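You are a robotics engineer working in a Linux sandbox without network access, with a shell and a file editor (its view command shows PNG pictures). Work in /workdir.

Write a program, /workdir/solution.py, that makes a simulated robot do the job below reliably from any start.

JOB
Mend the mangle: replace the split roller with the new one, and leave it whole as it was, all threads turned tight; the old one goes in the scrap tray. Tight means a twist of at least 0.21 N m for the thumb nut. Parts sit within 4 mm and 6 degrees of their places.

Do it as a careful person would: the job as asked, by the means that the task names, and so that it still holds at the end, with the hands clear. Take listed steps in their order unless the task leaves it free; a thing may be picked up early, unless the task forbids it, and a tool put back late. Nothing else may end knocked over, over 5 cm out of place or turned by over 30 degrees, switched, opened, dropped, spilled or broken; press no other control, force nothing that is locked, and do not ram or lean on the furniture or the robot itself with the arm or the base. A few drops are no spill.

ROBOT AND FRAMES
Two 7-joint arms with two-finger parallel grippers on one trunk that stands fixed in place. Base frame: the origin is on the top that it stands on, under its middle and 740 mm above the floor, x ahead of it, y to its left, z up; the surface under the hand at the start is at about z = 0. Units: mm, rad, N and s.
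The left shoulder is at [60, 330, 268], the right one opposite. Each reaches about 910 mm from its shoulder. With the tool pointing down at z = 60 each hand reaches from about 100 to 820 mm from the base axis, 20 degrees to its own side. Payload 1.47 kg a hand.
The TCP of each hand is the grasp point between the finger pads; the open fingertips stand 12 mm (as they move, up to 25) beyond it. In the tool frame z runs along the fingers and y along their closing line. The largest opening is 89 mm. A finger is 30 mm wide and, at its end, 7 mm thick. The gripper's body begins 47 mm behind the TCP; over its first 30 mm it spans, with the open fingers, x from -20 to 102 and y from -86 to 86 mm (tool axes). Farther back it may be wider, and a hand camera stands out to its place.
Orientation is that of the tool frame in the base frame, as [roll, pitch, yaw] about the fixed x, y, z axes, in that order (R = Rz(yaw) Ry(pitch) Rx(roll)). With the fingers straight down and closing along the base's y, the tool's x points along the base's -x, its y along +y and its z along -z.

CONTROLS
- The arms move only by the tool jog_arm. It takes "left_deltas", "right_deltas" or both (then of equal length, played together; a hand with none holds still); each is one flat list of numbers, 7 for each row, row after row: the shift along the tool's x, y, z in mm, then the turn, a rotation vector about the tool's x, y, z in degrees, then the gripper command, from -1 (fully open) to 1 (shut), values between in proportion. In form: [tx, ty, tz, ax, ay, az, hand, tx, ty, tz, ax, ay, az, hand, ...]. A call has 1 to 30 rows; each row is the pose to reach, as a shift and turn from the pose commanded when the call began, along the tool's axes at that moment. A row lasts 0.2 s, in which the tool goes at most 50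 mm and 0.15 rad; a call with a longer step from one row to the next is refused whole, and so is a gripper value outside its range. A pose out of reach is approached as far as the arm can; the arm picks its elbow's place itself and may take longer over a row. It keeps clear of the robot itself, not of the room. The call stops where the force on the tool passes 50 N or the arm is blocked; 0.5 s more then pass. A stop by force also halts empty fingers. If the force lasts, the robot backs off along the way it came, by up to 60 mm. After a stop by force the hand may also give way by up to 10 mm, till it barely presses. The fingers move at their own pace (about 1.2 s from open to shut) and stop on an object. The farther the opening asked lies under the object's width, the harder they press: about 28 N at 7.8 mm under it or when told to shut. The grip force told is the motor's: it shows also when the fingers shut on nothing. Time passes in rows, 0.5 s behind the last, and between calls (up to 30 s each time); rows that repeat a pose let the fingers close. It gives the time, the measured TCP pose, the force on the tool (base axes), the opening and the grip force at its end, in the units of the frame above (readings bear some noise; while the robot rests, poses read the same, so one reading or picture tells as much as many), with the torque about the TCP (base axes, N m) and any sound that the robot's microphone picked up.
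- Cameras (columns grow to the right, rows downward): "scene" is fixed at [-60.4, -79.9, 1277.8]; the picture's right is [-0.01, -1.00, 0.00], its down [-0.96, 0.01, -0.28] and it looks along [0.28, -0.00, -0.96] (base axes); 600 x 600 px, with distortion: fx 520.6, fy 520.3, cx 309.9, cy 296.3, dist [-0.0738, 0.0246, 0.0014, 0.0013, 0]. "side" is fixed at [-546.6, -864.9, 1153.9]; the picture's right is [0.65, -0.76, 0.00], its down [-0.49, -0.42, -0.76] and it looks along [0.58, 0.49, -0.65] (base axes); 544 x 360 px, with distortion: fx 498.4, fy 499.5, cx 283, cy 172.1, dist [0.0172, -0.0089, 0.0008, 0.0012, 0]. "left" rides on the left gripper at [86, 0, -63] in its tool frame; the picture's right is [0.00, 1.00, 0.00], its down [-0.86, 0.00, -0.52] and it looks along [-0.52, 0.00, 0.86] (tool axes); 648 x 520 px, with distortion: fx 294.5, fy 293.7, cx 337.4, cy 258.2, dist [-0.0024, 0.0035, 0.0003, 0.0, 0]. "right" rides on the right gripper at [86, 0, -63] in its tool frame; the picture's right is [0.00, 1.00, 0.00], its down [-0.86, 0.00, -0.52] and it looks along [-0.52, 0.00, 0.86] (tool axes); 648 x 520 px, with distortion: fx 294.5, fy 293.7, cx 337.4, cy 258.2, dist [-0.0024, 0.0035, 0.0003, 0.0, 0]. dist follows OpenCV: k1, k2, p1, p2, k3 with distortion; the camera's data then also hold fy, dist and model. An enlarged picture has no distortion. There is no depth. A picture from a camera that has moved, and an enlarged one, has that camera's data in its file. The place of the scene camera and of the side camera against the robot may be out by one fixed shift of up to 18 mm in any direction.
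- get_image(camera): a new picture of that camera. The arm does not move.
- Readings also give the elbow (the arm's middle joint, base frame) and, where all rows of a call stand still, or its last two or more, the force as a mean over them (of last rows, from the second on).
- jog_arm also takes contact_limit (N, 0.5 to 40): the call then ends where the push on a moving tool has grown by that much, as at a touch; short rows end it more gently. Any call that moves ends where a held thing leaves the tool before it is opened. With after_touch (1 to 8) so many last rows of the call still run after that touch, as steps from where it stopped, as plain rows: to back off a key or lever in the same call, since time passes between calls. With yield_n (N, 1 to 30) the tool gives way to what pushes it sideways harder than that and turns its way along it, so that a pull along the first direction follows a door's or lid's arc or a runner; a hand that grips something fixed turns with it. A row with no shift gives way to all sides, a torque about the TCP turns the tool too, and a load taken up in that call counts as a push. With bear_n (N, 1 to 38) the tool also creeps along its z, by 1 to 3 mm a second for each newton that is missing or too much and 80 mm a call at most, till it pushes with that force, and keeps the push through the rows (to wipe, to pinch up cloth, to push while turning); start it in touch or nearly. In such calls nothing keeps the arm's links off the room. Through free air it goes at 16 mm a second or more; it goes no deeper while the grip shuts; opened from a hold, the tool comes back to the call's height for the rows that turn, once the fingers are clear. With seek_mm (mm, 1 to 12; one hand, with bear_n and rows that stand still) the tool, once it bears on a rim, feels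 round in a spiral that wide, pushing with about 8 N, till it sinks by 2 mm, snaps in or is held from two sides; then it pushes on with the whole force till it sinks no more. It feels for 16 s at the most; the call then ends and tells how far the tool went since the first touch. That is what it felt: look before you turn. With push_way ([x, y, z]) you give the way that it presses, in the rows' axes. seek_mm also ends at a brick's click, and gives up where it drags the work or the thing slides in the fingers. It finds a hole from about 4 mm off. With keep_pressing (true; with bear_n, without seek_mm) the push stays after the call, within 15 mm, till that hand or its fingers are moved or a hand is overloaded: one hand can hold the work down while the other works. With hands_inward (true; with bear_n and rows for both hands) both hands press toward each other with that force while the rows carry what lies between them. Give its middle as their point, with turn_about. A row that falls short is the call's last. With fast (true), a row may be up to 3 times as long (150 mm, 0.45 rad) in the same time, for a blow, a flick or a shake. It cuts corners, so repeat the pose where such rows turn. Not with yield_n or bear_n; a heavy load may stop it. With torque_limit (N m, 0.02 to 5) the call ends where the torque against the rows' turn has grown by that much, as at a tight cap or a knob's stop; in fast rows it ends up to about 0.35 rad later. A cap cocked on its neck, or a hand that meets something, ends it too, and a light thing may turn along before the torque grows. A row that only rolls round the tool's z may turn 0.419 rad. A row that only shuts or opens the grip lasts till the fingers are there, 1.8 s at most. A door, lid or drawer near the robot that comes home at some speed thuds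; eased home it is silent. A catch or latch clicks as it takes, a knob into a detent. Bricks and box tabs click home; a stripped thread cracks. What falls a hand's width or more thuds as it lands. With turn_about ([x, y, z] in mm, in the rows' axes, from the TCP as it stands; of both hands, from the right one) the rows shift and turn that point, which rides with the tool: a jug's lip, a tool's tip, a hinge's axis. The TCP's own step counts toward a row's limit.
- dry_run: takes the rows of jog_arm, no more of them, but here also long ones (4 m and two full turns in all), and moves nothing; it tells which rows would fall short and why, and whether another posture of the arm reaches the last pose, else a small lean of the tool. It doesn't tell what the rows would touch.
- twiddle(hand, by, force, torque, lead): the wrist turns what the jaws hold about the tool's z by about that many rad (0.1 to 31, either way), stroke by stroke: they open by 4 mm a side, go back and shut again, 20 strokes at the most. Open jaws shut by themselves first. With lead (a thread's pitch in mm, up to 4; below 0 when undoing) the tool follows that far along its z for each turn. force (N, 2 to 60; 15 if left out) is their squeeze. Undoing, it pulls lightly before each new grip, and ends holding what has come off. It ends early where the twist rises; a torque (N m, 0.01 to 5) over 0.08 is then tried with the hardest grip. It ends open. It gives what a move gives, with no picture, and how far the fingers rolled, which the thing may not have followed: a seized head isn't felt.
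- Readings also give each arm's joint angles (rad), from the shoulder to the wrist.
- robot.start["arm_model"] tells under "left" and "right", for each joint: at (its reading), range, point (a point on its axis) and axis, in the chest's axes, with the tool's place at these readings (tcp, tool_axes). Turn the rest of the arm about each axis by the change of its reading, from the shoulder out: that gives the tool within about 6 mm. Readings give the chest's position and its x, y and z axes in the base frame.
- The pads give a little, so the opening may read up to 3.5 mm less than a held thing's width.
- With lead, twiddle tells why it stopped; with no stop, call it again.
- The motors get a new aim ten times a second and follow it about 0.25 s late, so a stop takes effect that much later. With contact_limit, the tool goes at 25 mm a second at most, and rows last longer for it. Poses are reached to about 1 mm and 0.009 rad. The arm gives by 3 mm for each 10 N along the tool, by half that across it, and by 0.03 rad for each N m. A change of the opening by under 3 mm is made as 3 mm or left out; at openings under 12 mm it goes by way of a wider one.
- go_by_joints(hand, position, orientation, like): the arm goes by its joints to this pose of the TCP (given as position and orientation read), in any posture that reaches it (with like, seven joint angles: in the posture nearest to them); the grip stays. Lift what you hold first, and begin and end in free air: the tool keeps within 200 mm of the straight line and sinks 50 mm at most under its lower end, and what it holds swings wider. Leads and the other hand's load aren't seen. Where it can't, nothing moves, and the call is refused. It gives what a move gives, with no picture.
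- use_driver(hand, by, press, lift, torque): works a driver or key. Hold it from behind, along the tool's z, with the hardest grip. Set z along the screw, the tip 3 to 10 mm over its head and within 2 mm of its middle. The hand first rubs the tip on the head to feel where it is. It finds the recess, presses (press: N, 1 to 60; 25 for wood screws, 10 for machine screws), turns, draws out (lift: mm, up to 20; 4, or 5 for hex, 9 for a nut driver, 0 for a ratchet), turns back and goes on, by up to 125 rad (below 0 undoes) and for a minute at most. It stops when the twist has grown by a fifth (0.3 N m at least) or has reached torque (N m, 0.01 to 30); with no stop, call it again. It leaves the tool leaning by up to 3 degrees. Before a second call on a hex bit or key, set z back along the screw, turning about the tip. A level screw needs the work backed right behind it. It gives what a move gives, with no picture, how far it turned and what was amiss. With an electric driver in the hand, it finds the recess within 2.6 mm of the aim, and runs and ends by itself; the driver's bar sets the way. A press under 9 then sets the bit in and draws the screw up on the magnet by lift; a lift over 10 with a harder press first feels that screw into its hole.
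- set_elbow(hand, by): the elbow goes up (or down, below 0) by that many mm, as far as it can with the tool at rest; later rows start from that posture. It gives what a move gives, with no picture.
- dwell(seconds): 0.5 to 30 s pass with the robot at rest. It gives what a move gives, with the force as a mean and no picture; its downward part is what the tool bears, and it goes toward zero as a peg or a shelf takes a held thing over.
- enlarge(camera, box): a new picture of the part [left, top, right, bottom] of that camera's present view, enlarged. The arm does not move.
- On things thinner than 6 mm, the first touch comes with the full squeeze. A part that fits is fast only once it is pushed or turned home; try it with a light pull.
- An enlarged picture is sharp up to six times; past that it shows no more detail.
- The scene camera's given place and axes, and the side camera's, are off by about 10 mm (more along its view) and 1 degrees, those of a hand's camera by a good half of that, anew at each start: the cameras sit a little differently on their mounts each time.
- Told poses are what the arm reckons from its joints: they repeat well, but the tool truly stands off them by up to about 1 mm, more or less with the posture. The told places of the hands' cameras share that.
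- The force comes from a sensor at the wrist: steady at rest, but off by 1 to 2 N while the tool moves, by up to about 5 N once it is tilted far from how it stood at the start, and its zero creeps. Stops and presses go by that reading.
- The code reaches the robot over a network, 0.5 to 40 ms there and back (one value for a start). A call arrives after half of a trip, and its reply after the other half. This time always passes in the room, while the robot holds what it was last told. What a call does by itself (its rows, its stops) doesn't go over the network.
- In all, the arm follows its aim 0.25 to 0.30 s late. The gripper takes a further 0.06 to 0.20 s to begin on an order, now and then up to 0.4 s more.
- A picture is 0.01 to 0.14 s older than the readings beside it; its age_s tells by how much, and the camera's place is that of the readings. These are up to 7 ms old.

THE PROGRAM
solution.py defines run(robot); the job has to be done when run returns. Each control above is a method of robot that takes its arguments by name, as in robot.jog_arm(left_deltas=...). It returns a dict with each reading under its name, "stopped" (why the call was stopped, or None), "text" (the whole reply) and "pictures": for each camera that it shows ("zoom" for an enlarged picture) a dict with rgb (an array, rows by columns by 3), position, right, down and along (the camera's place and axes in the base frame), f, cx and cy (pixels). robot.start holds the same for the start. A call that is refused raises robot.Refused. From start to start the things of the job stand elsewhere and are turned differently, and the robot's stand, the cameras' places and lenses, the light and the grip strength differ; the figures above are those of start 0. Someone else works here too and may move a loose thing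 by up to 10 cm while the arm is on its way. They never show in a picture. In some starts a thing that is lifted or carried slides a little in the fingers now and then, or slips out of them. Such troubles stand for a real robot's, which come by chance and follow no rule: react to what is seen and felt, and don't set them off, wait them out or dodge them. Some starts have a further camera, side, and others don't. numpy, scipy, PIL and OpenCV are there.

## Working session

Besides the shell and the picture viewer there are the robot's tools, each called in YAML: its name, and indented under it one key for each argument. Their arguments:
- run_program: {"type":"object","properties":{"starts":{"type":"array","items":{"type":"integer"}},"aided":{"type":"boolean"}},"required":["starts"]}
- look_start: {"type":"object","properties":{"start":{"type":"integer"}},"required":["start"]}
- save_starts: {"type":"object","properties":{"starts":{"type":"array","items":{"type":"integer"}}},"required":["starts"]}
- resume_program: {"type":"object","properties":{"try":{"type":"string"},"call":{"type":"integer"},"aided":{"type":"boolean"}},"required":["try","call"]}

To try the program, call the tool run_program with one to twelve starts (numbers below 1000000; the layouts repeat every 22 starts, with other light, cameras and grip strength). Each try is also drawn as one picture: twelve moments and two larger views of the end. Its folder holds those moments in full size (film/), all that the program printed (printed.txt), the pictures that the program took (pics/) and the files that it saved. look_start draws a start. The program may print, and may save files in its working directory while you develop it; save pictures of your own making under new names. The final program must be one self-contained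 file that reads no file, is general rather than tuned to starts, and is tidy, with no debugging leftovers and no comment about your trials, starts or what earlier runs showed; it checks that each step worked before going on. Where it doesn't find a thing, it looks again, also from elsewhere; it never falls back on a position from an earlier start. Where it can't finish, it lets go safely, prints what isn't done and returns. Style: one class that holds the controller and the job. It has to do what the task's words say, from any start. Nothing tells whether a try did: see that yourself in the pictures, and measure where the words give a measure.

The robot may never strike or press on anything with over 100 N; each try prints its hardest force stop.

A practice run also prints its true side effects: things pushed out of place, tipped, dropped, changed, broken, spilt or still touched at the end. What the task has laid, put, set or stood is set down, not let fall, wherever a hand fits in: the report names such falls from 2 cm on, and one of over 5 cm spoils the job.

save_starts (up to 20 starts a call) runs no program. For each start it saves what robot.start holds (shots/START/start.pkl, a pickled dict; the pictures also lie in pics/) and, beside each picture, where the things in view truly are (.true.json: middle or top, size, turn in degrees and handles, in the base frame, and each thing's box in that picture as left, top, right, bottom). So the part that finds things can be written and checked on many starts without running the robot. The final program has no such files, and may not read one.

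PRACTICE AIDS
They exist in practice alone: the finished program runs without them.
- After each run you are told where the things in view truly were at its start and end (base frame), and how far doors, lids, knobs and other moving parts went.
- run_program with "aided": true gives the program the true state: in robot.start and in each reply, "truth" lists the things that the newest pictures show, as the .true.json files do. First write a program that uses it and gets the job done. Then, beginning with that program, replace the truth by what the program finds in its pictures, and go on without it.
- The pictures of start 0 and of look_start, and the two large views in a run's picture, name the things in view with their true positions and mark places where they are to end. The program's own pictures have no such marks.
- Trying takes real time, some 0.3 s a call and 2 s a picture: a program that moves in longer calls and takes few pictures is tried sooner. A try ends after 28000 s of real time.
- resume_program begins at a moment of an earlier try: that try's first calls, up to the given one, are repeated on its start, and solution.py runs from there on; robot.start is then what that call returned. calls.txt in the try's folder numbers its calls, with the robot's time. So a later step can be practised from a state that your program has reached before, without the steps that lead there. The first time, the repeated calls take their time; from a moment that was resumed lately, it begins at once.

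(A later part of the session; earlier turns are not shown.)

```bash
cd /workdir; sed -n 1,430p src/60_mender.py
```

```text
# ------------------------------------------------------------------------------------------------ job

class Mender:
    """Controller and job. A step that fails raises RuntimeError; the part is then taken up afresh."""

    def __init__(self, robot):
        def thing(name, kind, seat=None, seated=False):
            return Record(name=name, kind=kind, pose=None, seat=seat, seated=seated, hand=None, held=None, refitted=False)

        self.robot, self.reply = robot, robot.start
        chest = shift(*self.reply["chest position"])
        chest[:3, :3] = Rotation.from_matrix(np.array(self.reply["chest axes"]).T).as_matrix()
        self.arms = {hand: arm_of(self.reply["arm_model"][hand], chest) for hand in HANDS}
        self.mast = np.array([ball for capsule in MAST_CAPSULES for ball in balls_along(*capsule)])
        self.openings = {hand: min(self.reply[hand + "_width"], 89.0) for hand in HANDS}
        self.waiting_poses = {hand: hanging(arm.shoulder[0] + 190, arm.shoulder[1] - 250 * arm.mirror, 450, -100 * DEG * arm.mirror)
                              for hand, arm in self.arms.items()}
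        self.aims = {hand: self.tool(hand) for hand in HANDS}
        self.waiting = set()

        self.frame, self.tray = thing("mangle", FRAME), thing("scrap tray", TRAY)
        self.rest, self.leaflet = thing("roller rest", REST), thing("leaflet", LEAFLET)
        self.stack = [thing(name, kind, seat, True) for name, kind, seat in STACK]
        self.old, self.new = thing("split roller", ROLLER, ROLLER_SEAT, True), thing("new roller", ROLLER, ROLLER_SEAT)
        self.things = [self.frame, self.tray, self.rest, self.leaflet, *self.stack, self.old, self.new]

        # A Kalman filter keeps how each camera sits on its mount and where the mangle stands.
        self.mounts = {hand: inverse(self.tool(hand)) @ camera_of(self.reply["pictures"][hand]) for hand in HANDS}
        self.doubt = np.diag(np.square(([5] * 3 + [0.01] * 3) * 2 + [30, 30, 0.5, 0.001, 0.001, 0.1]))
        self.grid = grid_of(np.arange(-200, 1100, 6), np.arange(-900, 900, 6))
        self.bare = np.zeros(self.grid.shape[:2], bool)
        self.shunned, self.last_view = [], None

    # ------------------------------------------------------------------------------------ readings

    def tool(self, hand):
        pose = shift(*self.reply[hand + "_position"])
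        pose[:3, :3] = Rotation.from_euler("xyz", self.reply[hand + "_orientation"]).as_matrix()
        return pose

    def angles(self, hand):
        return np.array(self.reply[hand + "_joint angles"])

    def force(self, hand):
        return np.array(self.reply.get(hand + "_mean force", self.reply[hand + "_force"]))

    def load(self, hand):
        return next((thing for thing in self.things if thing.hand == hand), None)

    def check_load(self, hand):
        """A held part goes with its hand, unless the fingers have closed past it."""
        part = self.load(hand)
        if part and not part.seated:
            part.pose = self.tool(hand) @ part.held
            if self.reply[hand + "_width"] < part.kind.width - 6:
                part.hand, part.pose = None, upright(*part.pose[:2, 3], 0, heading(part.pose)) @ part.kind.rests[0]
                raise RuntimeError(f"the {part.name} has slipped out of the fingers")

    # -------------------------------------------------------------------------------------- moving

    @staticmethod
    def deltas(hand, rows):
        """Rows of shift, turn and opening, as the robot takes them."""
        rows = np.array(rows, float)
        return {hand + "_deltas": np.c_[rows[:, :3], rows[:, 3:6] / DEG, 1 - rows[:, 6] / 44.5].ravel().tolist()}

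    def rows_to(self, hand, poses):
        back, rows = inverse(self.aims[hand]), []
        for pose in poses:
            six = six_of(back @ pose)
            if rows and np.linalg.norm(six[3:] - rows[-1][3:6]) > math.pi:
                six[3:] *= 1 - 2 * math.pi / np.linalg.norm(six[3:])
            rows.append([*six, self.openings[hand]])
        return rows

    def jog(self, hand, rows, **limit):
        """Drive rows; tells whether the limit on force or torque ended them. Rows count from the pose last commanded,
        round which the readings scatter, so that pose is reckoned from the rows and only drawn towards the readings."""
        self.waiting.discard(hand)
        self.openings[hand] = rows[-1][6]
        self.reply = self.robot.jog_arm(**self.deltas(hand, rows), **limit)
        reckoned, tool = self.aims[hand] @ pose_of(rows[-1][:6]), self.tool(hand)
        distance, angle = gap(reckoned, tool)
        lost = self.reply["stopped"] or distance > 4 or angle > 0.03
        self.aims[hand] = tool if lost else between(reckoned, tool, min(0.7, 0.25 + np.linalg.norm(rows[-1][:3]) / 500), 0.2)
        self.check_load(hand)
        if self.reply["stopped"] and not limit:
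            raise RuntimeError(f"the {hand} arm was stopped: {self.reply['stopped']}")
        return bool(self.reply["stopped"])

    def drive(self, hand, poses, **limit):
        for first in range(0, len(poses), 30):
            if self.jog(hand, self.rows_to(hand, poses[first:first + 30]), **limit):
                return True
            if gap(self.tool(hand), poses[first:first + 30][-1])[0] > 9:
                raise RuntimeError(f"the {hand} arm fell short of its way")
        return False

    def in_reach(self, hand, rows):
        return "fall short" not in self.robot.dry_run(**self.deltas(hand, rows))["text"]

    def move(self, hand, *goals, step=45.0, **limit):
        """Drive straight from pose to pose."""
        return self.drive(hand, [pose for a, b in zip((self.aims[hand], *goals), goals) for pose in straight(a, b, step)], **limit)

    def rise(self, hand, by, **how):
        return self.move(hand, raised(self.aims[hand], by), **how)

    def grip(self, hand, opening):
        self.jog(hand, [[0, 0, 0, 0, 0, 0, opening]])

    def give_way(self, hand, free):
        """Follow the push of a gripped part that is held fast, along the closing line, till none is left."""
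        for _ in range(3):
            push = (self.force(hand) - free) @ self.tool(hand)[:3, 1]
            if abs(push) < 2.5:
                return
            self.jog(hand, [[0, np.clip(0.2 * push, -3, 3), 0, 0, 0, 0, 0]] * 2)

    def lower(self, hand, goal, beyond, limit):
        """Feel straight down to a little beyond the goal, slowly at both ends. Gives the height over the goal at
        which something was touched, or None."""
        height = self.aims[hand][2, 3] - goal[2, 3]
        heights = [height]
        while heights[-1] > -beyond:
            heights.append(max(-beyond, heights[-1] - (1.5 if heights[-1] > height - 6 or heights[-1] < 6 else 3.5)))
        if self.drive(hand, [raised(goal, by) for by in heights[1:]], contact_limit=limit):
            return self.tool(hand)[2, 3] - goal[2, 3]
        return None

    # ------------------------------------------------------------------------------------ planning

    def fixed_balls(self, hand, planned=False):
        """The mast and the other arm, as it stands or as it will wait."""
        other = HANDS[1 - HANDS.index(hand)]
        angles = self.angles(other)
        if planned and other not in self.waiting:
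            angles = postures(self.arms[other], [self.waiting_poses[other]], 0)[0][0]
        balls = arm_balls(self.arms[other], angles, hand_balls(self.openings[other]))
        return np.r_[balls.centres, self.mast[:, :3]], np.r_[balls.radii, self.mast[:, 3]]

    def clearance(self, hand, angles, opening, ignore=None, laden=False, planned=False):
        """For rows of joint angles: the room round the hand and its load, and that round the arm and to the robot."""
        carried, part = hand_balls(opening), self.load(hand)
        if laden and part:
            points = part.kind.form.points[::1 + len(part.kind.form.points) // 40]
            carried = np.r_[carried, np.c_[moved(part.held, points), np.ones(len(points))]]
        balls = arm_balls(self.arms[hand], angles, carried)
        room = balls.centres[..., 2] - balls.radii
        for thing in self.things:
            if thing.pose is not None and thing.hand is None and thing is not ignore:
                room = np.minimum(room, room_to_boxes(balls.centres, balls.radii, thing.kind.boxes, thing.pose))
        moving, outer, inner = balls.links > 0, balls.links > 4, balls.links < 2
        to_others = room_to_balls(balls.centres[..., moving, :], balls.radii[moving], *self.fixed_balls(hand, planned))
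        to_itself = room_to_balls(balls.centres[..., outer, :], balls.radii[outer], balls.centres[..., inner, :], balls.radii[inner])
        to_things = room[..., moving & (balls.links < 6)].min(-1) - 5
        return room[..., balls.links == 6].min(-1), np.minimum(to_things, np.minimum(to_others, to_itself))

    def handiness(self, hand, chains, opening, ignore=None):
        """What it costs a hand to take up all poses of each chain; endless where it can't."""
        arm, chains = self.arms[hand], np.array(chains)
        costs = np.full(len(chains), np.inf)
        for swivel in SWIVELS:
            wanting = np.flatnonzero(costs > 1.5)
            if len(wanting):
                angles, reached = postures(arm, chains[wanting].reshape(-1, 4, 4), swivel)
                reached = reached.reshape(len(wanting), -1).all(1)
                wanting, angles = wanting[reached], angles.reshape(len(wanting), -1, 7)[reached]
            if len(wanting):
                at_hand, at_arm = self.clearance(hand, angles, opening, ignore, planned=True)
                cost = (awkwardness(arm, angles) + crowding(at_hand - 0.5, 2) + crowding(at_arm, 25)).max(1)
                costs[wanting] = np.minimum(costs[wanting], cost)
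        return costs

    def path_costs(self, hand, starts, paths, then, opening, ignore):
        """What it costs to drive each path and after it the poses then; also the joint angles at the paths' ends."""
        arm = self.arms[hand]
        angles, reached = follow(arm, starts, paths)
        costs = np.where(reached.all(1), 0.2 * np.array([len(path) for path in paths]), np.inf)
        going = np.flatnonzero(reached.all(1))
        if len(going):
            at_hand, at_arm = self.clearance(hand, angles[going], opening, laden=True)
            now_hand, now_arm = self.clearance(hand, self.angles(hand)[None], opening, laden=True)
            costs[going] += crowding(at_hand.min(1) - min(10, now_hand[0] - 3), 20) + crowding(at_arm.min(1) - min(0, now_arm[0] - 3), 25)
            costs[going] += awkwardness(arm, angles[going]).max(1) / 2 + awkwardness(arm, angles[going, -1])
        going = np.flatnonzero(np.isfinite(costs))
        if len(going) and len(then):
            later, reached = follow(arm, angles[going, -1], [then] * len(going))
            at_arm = self.clearance(hand, later, opening, ignore)[1]
            costs[going] += np.where(reached.all(1), crowding(at_arm.min(1), 25) + awkwardness(arm, later).max(1), np.inf)
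        return costs

    def go(self, hand, goal, then=(), ignore=None):
        """Take a hand to a pose, in a posture from which it can go on through the poses then. Tells if there is a way."""
        other = HANDS[1 - HANDS.index(hand)]
        if goal is not self.waiting_poses[hand]:
            self.step_aside(other)
        arm, start, part = self.arms[hand], self.aims[hand], self.load(hand)
        opening = part.kind.width if part else self.openings[hand]
        then = [pose for a, b in zip([goal, *then], then) for pose in straight(a, b, 35)]
        paths = routes(arm, start, goal)
        costs = self.path_costs(hand, self.angles(hand), paths, then, opening, ignore)
        if costs.min() > 0.2 * len(paths[costs.argmin()]) + 3 and self.go_round(hand, goal, then, opening, ignore, costs.min()):
            return True
        if np.isfinite(costs.min()):
            self.drive(hand, [*paths[costs.argmin()], goal])
        return bool(np.isfinite(costs.min()))

    def go_round(self, hand, goal, then, opening, ignore, to_beat):
        """Change the arm's posture by its joints high over the table and go on from there, if that costs less."""
        arm, start = self.arms[hand], self.aims[hand]
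        height = 440 if self.load(hand) else 370

        def over(pose):
            offset = pose[:2, 3] - arm.shoulder[:2]
            offset *= np.clip(np.linalg.norm(offset), 220, 520) / np.linalg.norm(offset)
            return upright(*arm.shoulder[:2] + offset, max(height, pose[2, 3]), 0) @ shift(*-pose[:3, 3]) @ pose

        ups, downs = (sorted(routes(arm, a, b), key=len)[:4] for a, b in ((start, over(start)), (over(goal), goal)))
        rises = self.path_costs(hand, self.angles(hand), ups, (), opening, None)
        up = ups[rises.argmin()]
        before = follow(arm, self.angles(hand), [up])[0][0, -1]
        likes = np.array([postures(arm, [over(goal)], swivel)[0][0] for swivel in SWIVELS])
        at_hand, at_arm = self.clearance(hand, np.linspace(before, likes, 16), opening, laden=True)
        costs = np.array([self.path_costs(hand, likes, [[over(goal), *down]] * len(likes), then, opening, ignore) for down in downs])
        costs += crowding(at_hand.min(0) - 20, 30) + crowding(at_arm.min(0), 25) + 0.2 * len(up) + 4
        if not (np.isfinite(rises.min()) and costs.min() < to_beat):
            return False
        way, posture = np.unravel_index(costs.argmin(), costs.shape)
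        self.drive(hand, up)
        try:
            self.reply = self.robot.go_by_joints(hand=hand, position=over(goal)[:3, 3].tolist(), like=likes[posture].tolist(),
                                                 orientation=Rotation.from_matrix(goal[:3, :3]).as_euler("xyz").tolist())
        except self.robot.Refused as refusal:
            raise RuntimeError(f"the {hand} arm can't change its posture: {refusal}") from refusal
        self.aims[hand] = self.tool(hand)
        self.check_load(hand)
        if gap(self.tool(hand), over(goal))[0] > 9:
            raise RuntimeError(f"the {hand} arm was stopped as it changed its posture")
        self.drive(hand, [*downs[way], goal])
        return True

    def step_aside(self, hand):
        """Take a hand out to its own side, clear of the other one's work."""
        if hand not in self.waiting:
            if not self.go(hand, self.waiting_poses[hand]):
                raise RuntimeError(f"the {hand} arm finds no way aside")
            self.waiting.add(hand)

    def start_cost(self, hand, goal):
        """About the seconds that a hand needs to get to a pose, with those for the other one to step aside."""
        others_busy = any(other not in self.waiting for other in HANDS if other != hand)
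        shunned = sum(30 for who, pose in self.shunned if who == hand and gap(pose, goal)[0] < 40 and gap(pose, goal)[1] < 0.2)
        return travel_time(self.tool(hand), goal) + 4 * others_busy + shunned

    # ------------------------------------------------------------------------------------- looking

    def view(self, hand, reply):
        """The hand camera's picture in a reply, with what of the robot may be in it."""
        view = view_of(reply["pictures"][hand])
        view.hand, view.tool, view.colours = hand, self.tool(hand), colour_masks(view)
        view.pose = view.tool @ self.mounts[hand]
        view.covers = [(finger_shape(np.clip(self.reply[hand + "_width"], 0, 89)), self.tool(hand))]
        own, (centres, radii) = arm_balls(self.arms[hand], self.angles(hand), np.zeros((0, 4))), self.fixed_balls(hand)
        view.balls = Record(centres=np.r_[own.centres[own.links < 4], centres], radii=np.r_[own.radii[own.links < 4], radii])
        self.last_view = view
        return view

    def look(self, hand):
        return self.view(hand, self.robot.get_image(camera=hand))

    def look_at(self, target, hands, earlier=(), height=370):
        """A view of a point from a handy place, from another side than the earlier views; None if there is none."""
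        choices = []
        for hand in hands:
            poses = [viewpoint(target, yaw, height) for yaw in np.arange(12) * 30 * DEG]
            for pose, cost in zip(poses, self.handiness(hand, [[pose] for pose in poses], self.openings[hand])):
                alike = sum(max(0.0, pose[:3, 1] @ view.pose[:3, 0] + 0.3) for view in earlier)
                choices.append((cost + self.start_cost(hand, pose) + 8 * alike + 30 * bool(self.load(hand)), hand, pose))
        for cost, hand, pose in sorted(choices, key=lambda choice: choice[0])[:4]:
            if np.isfinite(cost) and self.go(hand, pose):
                return self.look(hand)
        return None

    def shapes_but(self, thing):
        """The shape that is fitted for a thing, and the other things as (shape, pose)."""
        own = [part for part in self.things if thing is self.frame and part.seated and (part.kind is BAR or not part.refitted)]
        others = [(other.kind.form, other.pose) for other in self.things
                  if other.pose is not None and other is not thing and not any(other is part for part in own)]
        return joined([(thing.kind.form, np.eye(4)), *((part.kind.form, part.seat) for part in own)]), others

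    def put_mangle(self, pose):
        self.frame.pose = pose
        for part in self.things:
            if part.seated:
                part.pose = pose @ part.seat

    def find(self, thing, views, radius=None):
        """Look for a thing in views, all over the table or within a radius of its last place. Tells if it was found."""
        kind, (form, others) = thing.kind, self.shapes_but(thing)
        covering = [(other, pose) for other, pose in others if other is not TRAY.form and other is not REST.form]
        masks = [unhidden(view, covering) for view in views]
        grid, allowed = self.grid, self.table(views)
        if radius:
            steps = np.arange(-radius, radius + 1, 6 if is_long(kind) else 3)
            grid = grid_of(thing.pose[0, 3] + steps, thing.pose[1, 3] + steps)
            allowed = np.ones(grid.shape[:2], bool)
        spread = [8, 8, 0, 0, 0, 0.06] if is_long(kind) else [3, 3, 0, 0, 0, 0.25]
        if kind is ROLLER:
            spread = [8, 6, 6, 0.001, 0.05, 0.06]
        elif kind is FRAME or kind is LEAFLET:
            spread = [15, 15, 6, 0.012, 0.012, 0.08]

        def guesses():
            if radius:
                yield [thing.pose]
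            for rest in kind.rests:
                yield [pose for _, pose in likely_poses(views, masks, kind, form, raised(rest, 8 * (kind is ROLLER)), grid, allowed)]

        def fitted(guess):
            def worth(view):
                return len(visible_edges(view, form, guess, others).index) / np.linalg.norm(view.pose[:3, 3] - guess[:3, 3])

            chosen, pivot = sorted(views, key=worth)[-1 if kind is FRAME else -2:], upright(*guess[:3, 3], heading(guess))
            fit = fit_pose(chosen, form, guess, spread, pivot, others)
            if kind is BLOCK and tilt(guess) < 2 and fit.share > 0.5:
                flipped = fit_pose(chosen, form, fit.pose @ turn(z=math.pi), spread, pivot, others)
                fit = flipped if outdoes(flipped, fit) else fit
            fit.merit = fit.share * min(1.0, fit.count / 60)
            return fit

        best = Record(merit=0.0)
        for number, poses in enumerate(guesses()):
            for fit in map(fitted, poses):
                if fit.merit > best.merit + 0.03:
                    best = fit
            if number >= bool(radius) and best.merit > 0.8:
                break
        if best.merit < (0.35 if kind is LEAFLET else 0.55 if is_long(kind) else 0.62):
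            return False
        pose = best.pose
        if kind.repeat == math.pi and thing.pose is not None and pose[:3, 0] @ thing.pose[:3, 0] < 0:
            pose = pose @ turn(z=math.pi)
        if thing is self.frame:
            self.doubt[[12, 13, 17], [12, 13, 17]] += np.square([8, 8, 0.03])
            self.put_mangle(upright(*pose[:2, 3], 0, heading(pose)))
        else:
            thing.pose = pose
        return True

    def table(self, views):
        """The cells of the grid within the outline of the table, as far as it has been seen."""
        bare = self.bare | self.bare_in(views)
        outline = np.zeros(bare.shape, np.uint8)
        if bare.any():
            cv2.fillConvexPoly(outline, cv2.convexHull(cv2.findNonZero(bare.astype(np.uint8))), 1)
        return outline > 0

    def bare_in(self, views):
        hits = colour_counts(views, [unhidden(view, ()) for view in views], "table", self.grid)[1]
        return cv2.morphologyEx((hits > 0).astype(np.uint8), cv2.MORPH_OPEN, np.ones((7, 7))) > 0

    def seek(self, thing, views):
        """Find a thing in the views, or else from other sides of its last place and from all over the table."""
        if views and self.find(thing, views):
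            return
        views = list(views)
        for _ in range(0 if thing.pose is None else 3):
            view = self.look_at(thing.pose[:3, 3] * (1, 1, 0), HANDS, views, 340)
            views += [view] * (view is not None)
            if view and self.find(thing, views, 260):
                return
        for target in ((420, 0), (330, -380), (330, 380), (150, 0), (750, 0), (100, -560), (100, 560)):
            view = self.look_at((*target, 0), HANDS, views[-1:], 430)
            views += [view] * (view is not None)
            if view and self.find(thing, views):
                return
        raise RuntimeError(f"the {thing.name} isn't to be seen")

    def measure_mangle(self, view):
        """Where a view shows the mangle, or None. The fit also corrects the mount of the view's camera."""
        first = 6 * HANDS.index(view.hand)
        for searched in (False, True):
            if searched and not self.find(self.frame, [view], 160):
                return None
            pivot = self.frame.pose @ shift(z=180)
            lever, slopes = adjoint(inverse(pivot) @ view.pose), np.zeros((6, 18))
            slopes[:, first:first + 6], slopes[:, 12:] = -lever, np.eye(6)
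            noise = lever @ np.diag(np.square([0.35] * 3 + [0.0012] * 3)) @ lever.T
            spread = np.sqrt(np.diag(slopes @ self.doubt @ slopes.T + noise)) + [2.5, 2.5, 0.5, 0.002, 0.002, 0.006]
            form, others = self.shapes_but(self.frame)
            fit = fit_pose([view], form, self.frame.pose, spread, pivot, others)
            if fit.share > (0.5 if searched else 0.62) and fit.count > 50:
                break
        else:
            return None
        miss = six_of(inverse(pivot) @ fit.pose @ shift(z=180))
        noise += np.linalg.inv(0.1 * fit.information + np.diag((3 * spread) ** -2.0))
        self.doubt[[12, 13, 17], [12, 13, 17]] += np.square([0.1, 0.1, 0.0005])
        if miss @ np.linalg.solve(slopes @ self.doubt @ slopes.T + noise, miss) > 30:
            self.doubt[[12, 13, 17], [12, 13, 17]] += np.square([8, 8, 0.03])
        gain = self.doubt @ slopes.T @ np.linalg.inv(slopes @ self.doubt @ slopes.T + noise)
        change, seen = gain @ miss, inverse(view.pose) @ fit.pose
        self.doubt -= gain @ slopes @ self.doubt
        for hand, six in zip(HANDS, (change[:6], change[6:12])):
            self.mounts[hand] = self.mounts[hand] @ pose_of(six)
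        self.put_mangle(pivot @ pose_of(change[12:]) @ shift(z=-180))
        view.pose = view.tool @ self.mounts[view.hand]
        return view.pose @ seen

    def measure(self, thing, view):
        """Where a view shows a thing that isn't held. If it doesn't, the thing is sought and None is given."""
        if thing is self.frame or thing.seated:
            seen = self.measure_mangle(view)
            if seen is not None:
                return seen @ thing.seat if thing.seated else seen
        elif self.find(thing, [view], 150):
            return thing.pose
        self.seek(self.frame if thing.seated else thing, [])
        return None

    def measure_load(self, part, view):
        """Find how a part lies in the fingers now."""
        tool, others = self.tool(part.hand), self.shapes_but(part)[1]
        pivot = tool @ shift(z=part.kind.depth)
        fits = [fit_pose([view], part.kind.form, tool @ part.held, spread, pivot, others)
                for spread in ([1.5, 0.6, 0.6, 0.006, 0.006, 0.006], [6, 0.6, 6, 0.008, 0.2, 0.006])]
        fit = fits[int(fits[1].share > fits[0].share + 0.08 and fits[1].hits.sum() > fits[0].hits.sum())]
        if fit.share < 0.5:
            raise RuntimeError(f"the {part.name} doesn't lie in the fingers as it should")
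```

```bash
cd /workdir; sed -n 431,850p src/60_mender.py
```

```text
        part.pose, part.held = fit.pose, inverse(tool) @ fit.pose

    def survey(self):
        """Find the things, calibrate both hand cameras on the mangle and map the bare table."""
        views = [self.view(hand, self.robot.start) for hand in HANDS]
        for hand in sorted(HANDS, key=lambda hand: -abs(self.tool(hand)[1, 3])):
            self.step_aside(hand)
        views += [self.look(hand) for hand in HANDS]
        self.seek(self.frame, views)
        for hand in HANDS[::-1] if self.frame.pose[1, 3] > 0 else HANDS:
            tried, good = [], 0
            while good < 3:
                view = self.look_at(moved(self.frame.pose, (0, 0, 150)), [hand], tried) if len(tried) < 7 else None
                if view is None:
                    raise RuntimeError(f"the {hand} camera can't be calibrated on the mangle")
                tried.append(view)
                good += self.measure_mangle(view) is not None
            views += tried
        for view in views:
            view.pose = view.tool @ self.mounts[view.hand]
        self.bare = self.bare_in(views)
        self.find(self.leaflet, views)
        self.seek(self.tray, views)
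        self.seek(self.new, views)
        self.rest.pose = upright(*self.new.pose[:2, 3], 0, heading(self.new.pose))
        self.find(self.rest, views, 200)

    # ------------------------------------------------------------------------------ taking and putting

    def free_places(self, part, hand, rest):
        """Poses in which a part can rest on the table with room round it, with their costs."""
        free = self.bare.astype(np.uint8)
        origin = self.grid[0, 0, :2]
        for thing in self.things:
            if thing.pose is not None and thing is not part and not thing.seated:
                corners = moved(thing.pose, list(itertools.product(*np.c_[thing.kind.boxes[:, 0].min(0), thing.kind.boxes[:, 1].max(0)])))
                outline = cv2.convexHull(np.rint((corners[:, :2] - origin) / 6).astype(np.int32))
                cv2.fillConvexPoly(free, outline, 0)
                cv2.polylines(free, [outline], True, 0, 13 if corners[:, 2].max() > 100 else 1)
        room = cv2.distanceTransform(free, cv2.DIST_L2, 5) * 6
        spots = self.grid[::4, ::4][room[::4, ::4] > 45]
        spine = np.linspace(-120, 120, 7) if is_long(part.kind) else np.zeros(1)
        reach = np.linalg.norm(spots[:, :2] - self.arms[hand].shoulder[:2], axis=1)
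        far = np.linalg.norm(spots[:, :2] - moved(self.frame.pose, part.seat[:3, 3])[:2], axis=1)
        base = far / 110 + (np.maximum(reach - 540, 0) + np.maximum(260 - reach, 0) + np.maximum(160 - spots[:, 0], 0)) / 15
        places = []
        for yaw in heading(self.frame.pose) + np.arange(12) * 30 * DEG:
            cells = np.rint((spots[:, None, :2] + np.outer(spine, (math.cos(yaw), math.sin(yaw))) - origin) / 6).astype(int)
            cells = np.clip(cells, 0, np.array(room.shape[::-1]) - 1)
            costs = base + 2 * crowding(room[cells[..., 1], cells[..., 0]].min(1) - 30 - part.kind.width / 2, 45)
            for _ in range(4):
                if len(costs) and np.isfinite(costs.min()):
                    spot = spots[costs.argmin()]
                    places.append((upright(*spot[:2], 0, yaw) @ rest, costs.min()))
                    costs = np.where(np.linalg.norm(spots - spot, axis=1) < 90, np.inf, costs)
        return places

    def endings(self, part, place, hand, grip, start):
        """Where a hand can put a part that it holds with a grip, as (cost, part's pose, height to hover at), best first."""
        kind, rest = part.kind, best_rest(part.kind, grip)
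        if place is None:
            ends = self.free_places(part, hand, rest)
        else:
            seat = place.pose @ (part.seat if place is self.frame else TRAY_SEAT)
            ends = [(pose, 0.0) for pose in same_seats(kind, seat)]
        if not ends:
            return []
        hover = 60 if place is None else 130 if place is self.tray else hover_height(kind) - part.seat[2, 3]
        chains = [[raised(pose @ grip, by) for by in (0, 25, hover)] for pose, _ in ends]
        if place is None and tilt(rest) > 0.1:
            next_grip = righting_grips(kind, rest)[0][0]
            chains = [[backed(pose @ next_grip, 10), *chain] for chain, (pose, _) in zip(chains, ends)]
        costs = self.handiness(hand, chains, kind.width + 12, part)
        found = [(cost + extra + travel_time(start, chain[-1]), pose, hover)
                 for cost, chain, (pose, extra) in zip(costs, chains, ends) if np.isfinite(cost)]
        return sorted(found, key=lambda ending: ending[0])

    def turning_cost(self, part, hand):
        """About the seconds that a hand loses in changing its grip while it turns a nut."""
        grip = grips_of(NUT, False)[0][0]
        chains = [[pose @ grip] for pose in same_seats(NUT, self.frame.pose @ part.seat)]
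        return 150 / (np.isfinite(self.handiness(hand, chains, NUT.width + 10, part)).sum() + 0.1)

    def takings(self, part, place):
        """The ways to take a part, best first. Those that aren't direct can only bring it to the table."""
        kind, toppled, found = part.kind, len(part.kind.rests) > 1 and tilt(part.pose) > 0.5, []
        lift = hover_height(kind) - part.seat[2, 3] if part.seated else 60
        for tilted, hand in itertools.product((False,) if toppled else (False, True), HANDS):
            if hand == HANDS[0] and any(taking.direct and taking.cost < 40 for taking in found):
                break
            grips = righting_grips(kind, part.pose) if toppled else grips_of(kind, tilted)
            poses = [(part.pose, 0)] if toppled else same_poses(kind, part.pose, tilted)
            options = [(index, pose @ grip, cost + extra) for index, (grip, cost) in enumerate(grips) for pose, extra in poses]
            chains = [[backed(tool, 80), backed(tool, 25), tool, raised(tool, lift)] for _, tool, _ in options]
            costs = self.handiness(hand, chains, kind.width + 12, part) + [cost for _, _, cost in options]
            if kind is NUT and not toppled and (part.seated or place is self.frame):
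                costs += self.turning_cost(part, hand)
            onward = {}
            for number in np.argsort(costs)[:min(16, np.isfinite(costs).sum())]:
                (index, tool, _), chain = options[number], chains[number]
                if index not in onward:
                    ends = [] if toppled else self.endings(part, place, hand, grips[index][0], chain[-1])
                    onward[index] = (ends or self.endings(part, None, hand, grips[index][0], chain[-1]), bool(ends))
                ends, direct = onward[index]
                if ends:
                    found.append(Record(cost=costs[number] + self.start_cost(hand, chain[0]) + ends[0][0] + 40 * (not direct), hand=hand,
                                        grip=inverse(part.pose) @ tool, held=inverse(grips[index][0]), chain=chain, lift=lift, direct=direct))
        return sorted(found, key=lambda taking: taking.cost)

    def approach(self, part, place):
        """Bring a hand over a part and look at it. Gives the way to take it, and the tool's pose for that."""
        for _ in range(4):
            for taking in self.takings(part, place)[:6]:
                hand, chain = taking.hand, taking.chain
                self.openings[hand] = part.kind.width + 12
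                peeks = [chain[0] @ shift(x=60 - part.kind.along)] * (is_long(part.kind) and not part.seated)
                if any(self.go(hand, start, chain, part) for start in (*peeks, chain[0])):
                    break
                self.shunned.append((hand, chain[0]))
            else:
                self.seek(self.frame if part.seated else part, [])
                continue
            planned, seen = part.pose, self.measure(part, self.look(hand))
            if seen is not None and is_near(part.kind, planned, seen, 15, 0.2):
                tool = aligned(part.kind, seen, planned) @ taking.grip
                if self.in_reach(hand, self.rows_to(hand, [backed(tool, 30), tool, raised(tool, taking.lift)])):
                    return taking, tool
                self.shunned.append((hand, chain[0]))
        raise RuntimeError(f"no hand gets to the {part.name}")

    def take(self, part, place):
        """Grip a part and lift it clear. Tells whether it can go to the place with that grip."""
        taking, tool = self.approach(part, place)
        hand, kind, planned = taking.hand, part.kind, part.pose
        over = backed(tool, kind.depth + 14 + kind.boxes[:, 1, 2].max() - kind.pinch)
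        self.move(hand, backed(tool, 70), over)
        if self.move(hand, tool, step=5, contact_limit=5):
            raise RuntimeError(f"the fingers met something on their way to the {part.name}")
        if not part.seated and not (self.find(part, [self.look(hand)], 150) and is_near(kind, planned, part.pose, 5, 0.12)):
            raise RuntimeError(f"the {part.name} isn't between the fingers")
        free = self.force(hand)
        self.grip(hand, 0)
        if not -4.5 < self.reply[hand + "_width"] - kind.width < 2.5:
            raise RuntimeError(f"the fingers missed the {part.name}")
        part.hand, part.held = hand, taking.held
        if part.seated:
            self.give_way(hand, free)
            if kind is NUT:
                self.unscrew(part)
            self.draw_out(part)
        else:
            self.rise(hand, taking.lift, step=20)
        return taking.direct

    def draw_out(self, part):
        """Lift a part out of the mangle, gently while it is guided."""
        hand, kind = part.hand, part.kind
        part.seated = False
        self.check_load(hand)
        for _ in range(4):
            if not self.rise(hand, max(1, kind.entry + 5 - part.pose[2, 3]), step=5, contact_limit=kind.weight + 8):
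                self.rise(hand, hover_height(kind) - part.pose[2, 3], step=25)
                return
            self.move(hand, shift(*np.clip(0.17 * self.force(hand)[:2], -1.5, 1.5), -1) @ self.aims[hand])
        raise RuntimeError(f"the {part.name} sticks in the mangle")

    def peeks(self, part, hover, place):
        """Poses at or beside a hover pose from which the camera sees a place past a held part, best first."""
        def cost(tool):
            view = Record(**vars(self.last_view))
            view.pose = tool @ self.mounts[part.hand]
            view.covers = [(finger_shape(part.kind.width), tool), (part.kind.form, tool @ part.held)]
            count = len(visible_edges(view, place.kind.form, place.pose).index)
            return travel_time(self.tool(part.hand), tool) + 2 * travel_time(tool, hover) + max(0, 250 - count) / 10

        offsets = [(0, 0, 0)] * (not is_long(part.kind)) + list(itertools.product((-85, 35, 155), (-170, -75, 75, 170), (0, 60)))
        return sorted((shift(*hover[:2, :2] @ (x, y), z) @ hover for x, y, z in offsets), key=cost)[:5]

    def carry(self, part, place):
        """Bring a held part near its place and look at both. Gives the part's pose there, as the picture shows it."""
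        hand = part.hand
        for _ in range(4):
            grip = inverse(part.held)
            for _, end, hover in self.endings(part, place, hand, grip, self.tool(hand))[:8]:
                chain = [raised(end @ grip, hover), end @ grip]
                if any(self.go(hand, start, chain, part) for start in (self.peeks(part, chain[0], place) if place else chain[:1])):
                    break
            else:
                raise RuntimeError(f"the {hand} hand finds no way with the {part.name}")
            view = self.look(hand)
            self.measure_load(part, view)
            if place is not None:
                planned, seen = place.pose, self.measure(place, view)
                if seen is None or gap(planned, seen)[0] > 15 or gap(planned, seen)[1] > 0.1:
                    continue
                end = seen @ inverse(planned) @ end
            if gap(grip, inverse(part.held))[1] < 0.1:
                return end, hover
        raise RuntimeError(f"the {part.name} can't be aimed at its place")

    def let_go(self, part):
        """Open the fingers and draw them back."""
        hand, part.hand = part.hand, None
        self.grip(hand, part.kind.width + 12)
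        self.move(hand, backed(self.aims[hand], 12), backed(self.aims[hand], 80), step=35)

    def set_down(self, part, place):
        """Set a held part down on the table or in the tray."""
        hand = part.hand
        end, hover = self.carry(part, place)
        goal = end @ inverse(part.held)
        self.move(hand, raised(goal, hover), raised(goal, 36 if place else 12), step=30)
        height = self.lower(hand, goal, 6, 3)
        if height is None or height > 3.5:
            self.move(hand, raised(goal, hover), step=25)
            self.bare &= np.linalg.norm(self.grid - end[:3, 3] * (1, 1, 0), axis=2) > (0 if place else 40)
            raise RuntimeError(f"the {part.name} found no even ground")
        self.let_go(part)
        part.pose = end
        if place is self.tray:
            view = self.look(hand)
            if self.measure(part, view) is not None and (np.abs(moved(inverse(place.pose), part.pose[:3, 3])) > (22, 34, 34)).any():
                raise RuntimeError(f"the {part.name} doesn't lie in the tray")

    def refit(self, part):
        """Put a held part into its seat in the mangle, and look whether it sits. Where it catches, try beside."""
        hand, kind = part.hand, part.kind
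        for attempt, (x, y) in enumerate(((0, 0), (0, 0), (1, 0), (-1, 0), (0, 1), (0, -1), (0, 0), (1.5, 1), (-1.5, -1))):
            if attempt % 5 == 1 or attempt == 0:
                end = self.carry(part, self.frame)[0]
            else:
                self.measure_load(part, self.look(hand))
            if self.feel_in(part, end @ shift(x * kind.play, y * kind.play) @ inverse(part.held)):
                break
            self.draw_out(part)
        else:
            raise RuntimeError(f"the {part.name} won't go into its seat")
        part.seated = part.refitted = True
        if kind is NUT:
            self.screw_on(part)
        self.let_go(part)
        self.put_mangle(self.frame.pose)
        self.check_seat(part, self.look(hand))

    def feel_in(self, part, goal):
        """Lower a part into its seat, or a nut onto the start of its thread. Where it rubs, it goes on from where
        it was pushed to. Tells whether it got there."""
        hand, kind = part.hand, part.kind
        self.move(hand, raised(goal, hover_height(kind) - part.seat[2, 3]))
        self.move(hand, raised(goal, kind.entry - part.seat[2, 3] + 3), step=15)
        goal = raised(goal, THREAD_TURNS * THREAD_PITCH * (kind is NUT))
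        before, height = np.inf, self.lower(hand, goal, 3.5, 4)
        while height is not None and 2 < height < before - 2:
            before, height = height, self.lower(hand, raised(self.aims[hand], -height), 3.5, 8)
        if kind is NUT and height is not None and height > 2:
            self.jog(hand, [[0] * 7], bear_n=6, seek_mm=3)
            height = self.tool(hand)[2, 3] - goal[2, 3]
        return height is not None and height < 2

    def sits(self, part, view, seat):
        """Whether a view shows a part in a seat, and not beside it."""
        others = self.shapes_but(part)[1]
        close, loose = (fit_pose([view], part.kind.form, seat, spread, seat, others)
                        for spread in ([1.5, 1.5, 0.5, 0.004, 0.004, 0.015], [3, 3, 4, 0.03, 0.03, 0.03]))
        return close.share > 0.5 and (is_near(part.kind, seat, loose.pose, 3.6, 5 * DEG) or loose.share < close.share + 0.1)

    def check_seat(self, part, view):
        seat = self.measure(part, view)
        if seat is not None and not self.sits(part, view, seat):
            raise RuntimeError(f"the {part.name} doesn't sit in its place")

    # ---------------------------------------------------------------------------------------- nuts

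    def swing(self, part):
        """How far the hand that holds a nut can roll either way from where it is."""
        hand, arm, limits = part.hand, self.arms[part.hand], []
        for way in (-1, 1):
            rolls = way * 0.2 * np.arange(1, 30)
            angles, reached = follow(arm, self.angles(hand), [[self.tool(hand) @ turn(z=roll) for roll in rolls]])
            at_hand, at_arm = self.clearance(hand, angles, NUT.width + 10, part)
            count = int(np.cumprod(reached & (at_hand > 0) & (at_arm > 0)).sum())
            while count and not self.in_reach(hand, [[0, 0, 0, 0, 0, roll, NUT.width + 10] for roll in rolls[:count]]):
                count = max(0, count - 2)
            limits.append(rolls[count - 1] if count else 0.0)
        if limits[1] - limits[0] < 0.7:
            raise RuntimeError(f"the {hand} hand has no room to turn the {part.name}")
        excess = max(0.0, limits[1] - limits[0] - 5.8)
        return limits[0] * (1 - excess / (excess + 5.8)), limits[1] * (1 - excess / (excess + 5.8))

    def stroke(self, hand, back, forth, sink=0.0, **limit):
        """Let go of a nut and roll back, if back isn't 0; then grip it and roll forth, sinking along its thread."""
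        def shares(roll):
            count = math.ceil(abs(roll) / 0.417)
            return np.arange(1, count + 1) / max(count, 1)

        rows = [[0, 0, 0, 0, 0, back * share, NUT.width + 10] for share in (0, *shares(back))] if back else []
        rows += [[0, 0, sink * share, 0, 0, back + forth * share, 0] for share in (0, *shares(forth))]
        return self.jog(hand, rows, **limit)

    def unscrew(self, part):
        """Turn a gripped nut off its thread."""
        hand = part.hand
        low, high = self.swing(part)
        roll = turns = 0.0
        while turns < THREAD_TURNS + 3:
            angle = min(high - low, 2 * math.pi * max(0.4, THREAD_TURNS + 0.2 - turns))
            self.stroke(hand, high - roll, -angle, -angle / (2 * math.pi) * THREAD_PITCH * (turns < THREAD_TURNS))
            roll, turns = high - angle, turns + angle / (2 * math.pi)
            if turns > THREAD_TURNS:
                height = self.tool(hand)[2, 3]
                if not self.jog(hand, [[0, 0, -by, 0, 0, 0, 0] for by in (1, 2, 3, 4)], contact_limit=5):
                    return
                self.jog(hand, [[0, 0, self.tool(hand)[2, 3] - height + 1, 0, 0, 0, 0]])
        raise RuntimeError(f"the {part.name} won't come off its thread")

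    def screw_on(self, part):
        """Turn a nut that stands on the start of its thread down, and tighten it."""
        hand = part.hand
        low, high = self.swing(part)
        middle = heading(self.tool(hand)) - (low + high) / 2

        def rolled():
            return (low + high) / 2 + wrapped(middle - heading(self.tool(hand)))

        start = turns = 0.0
        while turns < THREAD_TURNS + 4:
            sink = (high - start) / (2 * math.pi) * THREAD_PITCH * (turns < THREAD_TURNS)
            resists = self.stroke(hand, start and start - rolled(), high - start, sink, torque_limit=0.1)
            turns, start = turns + max(0.5, rolled() - start) / (2 * math.pi), low
            if resists and self.tighten(hand, max(-1.0, low - rolled())):
                if turns < THREAD_TURNS - 2:
                    raise RuntimeError(f"the {part.name} jams on its thread")
                return
        raise RuntimeError(f"the {part.name} turns without coming tight")

    def tighten(self, hand, back):
        """Roll back for a fresh grip on a nut, and turn it on in small steps. Tells whether it holds against the twist."""
        self.jog(hand, [[0, 0, 0, 0, 0, back * share / 3, NUT.width + 10] for share in range(4)])
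        slack, twist = self.reply[hand + "_ft_torque"][2], 0.0
        self.grip(hand, 0)
        for _ in range(9):
            if self.jog(hand, [[0, 0, 0, 0, 0, roll, 0] for roll in (0.035, 0.07)], torque_limit=WANTED_TWIST):
                return True
            twist = max(twist, slack - self.reply[hand + "_ft_torque"][2])
            if twist > WANTED_TWIST:
                break
        return twist > TIGHT_TWIST + 0.03

    # ----------------------------------------------------------------------------------------- job

    def back_off(self, part):
        """After a step that failed: leave a seated part where it is, and lift a hand that is among the things."""
        if part.hand and part.seated:
            self.let_go(part)
        for hand in HANDS:
            if self.aims[hand][2, 3] < 330:
                if not self.load(hand):
                    self.grip(hand, max(self.openings[hand], part.kind.width + 12))
                lifts = [backed(self.aims[hand], by) for by in (25, 50, 75)]
                if self.in_reach(hand, self.rows_to(hand, lifts)):
                    self.drive(hand, lifts)

    def bring(self, part, place):
        """Bring a part into the mangle, into the tray or, with no place, onto the table."""
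        failed = False
        for _ in range(9):
            try:
                if failed:
                    failed = False
                    self.back_off(part)
                direct = part.hand is None and self.take(part, place)
                if direct and place is self.frame:
                    self.refit(part)
                else:
                    self.set_down(part, place if direct else None)
                if direct or place is None:
                    return
            except RuntimeError as snag:
                print(f"Trying again: {snag}.")
                failed = True
        raise RuntimeError(f"the {part.name} couldn't be brought to its place")

    def mend(self):
        steps = [(part, None, "take off the " + part.name) for part in self.stack]
        steps += [(self.old, self.tray, "scrap the split roller"), (self.new, self.frame, "put in the new roller")]
        steps += [(part, self.frame, "put back the " + part.name) for part in self.stack[::-1]]
        try:
            self.survey()
            while steps:
                self.bring(*steps[0][:2])
                print(f"Done: {steps.pop(0)[2]}.")
        except (RuntimeError, self.robot.Refused) as snag:
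            print(f"Stopped: {snag}. Not done: {', '.join(step[2] for step in steps)}.")
        self.finish()

    def finish(self):
        """Leave nothing in the hands, and take them clear of the work."""
        for part in self.things:
            try:
                if part.hand:
                    self.back_off(part)
                if part.hand:
                    self.bring(part, None)
            except (RuntimeError, self.robot.Refused) as snag:
                print(f"The {part.name} couldn't be set down: {snag}.")
        for hand in HANDS:
            try:
                self.step_aside(hand)
            except (RuntimeError, self.robot.Refused) as snag:
                print(f"The {hand} hand isn't aside: {snag}.")


def run(robot):
    Mender(robot).mend()
```

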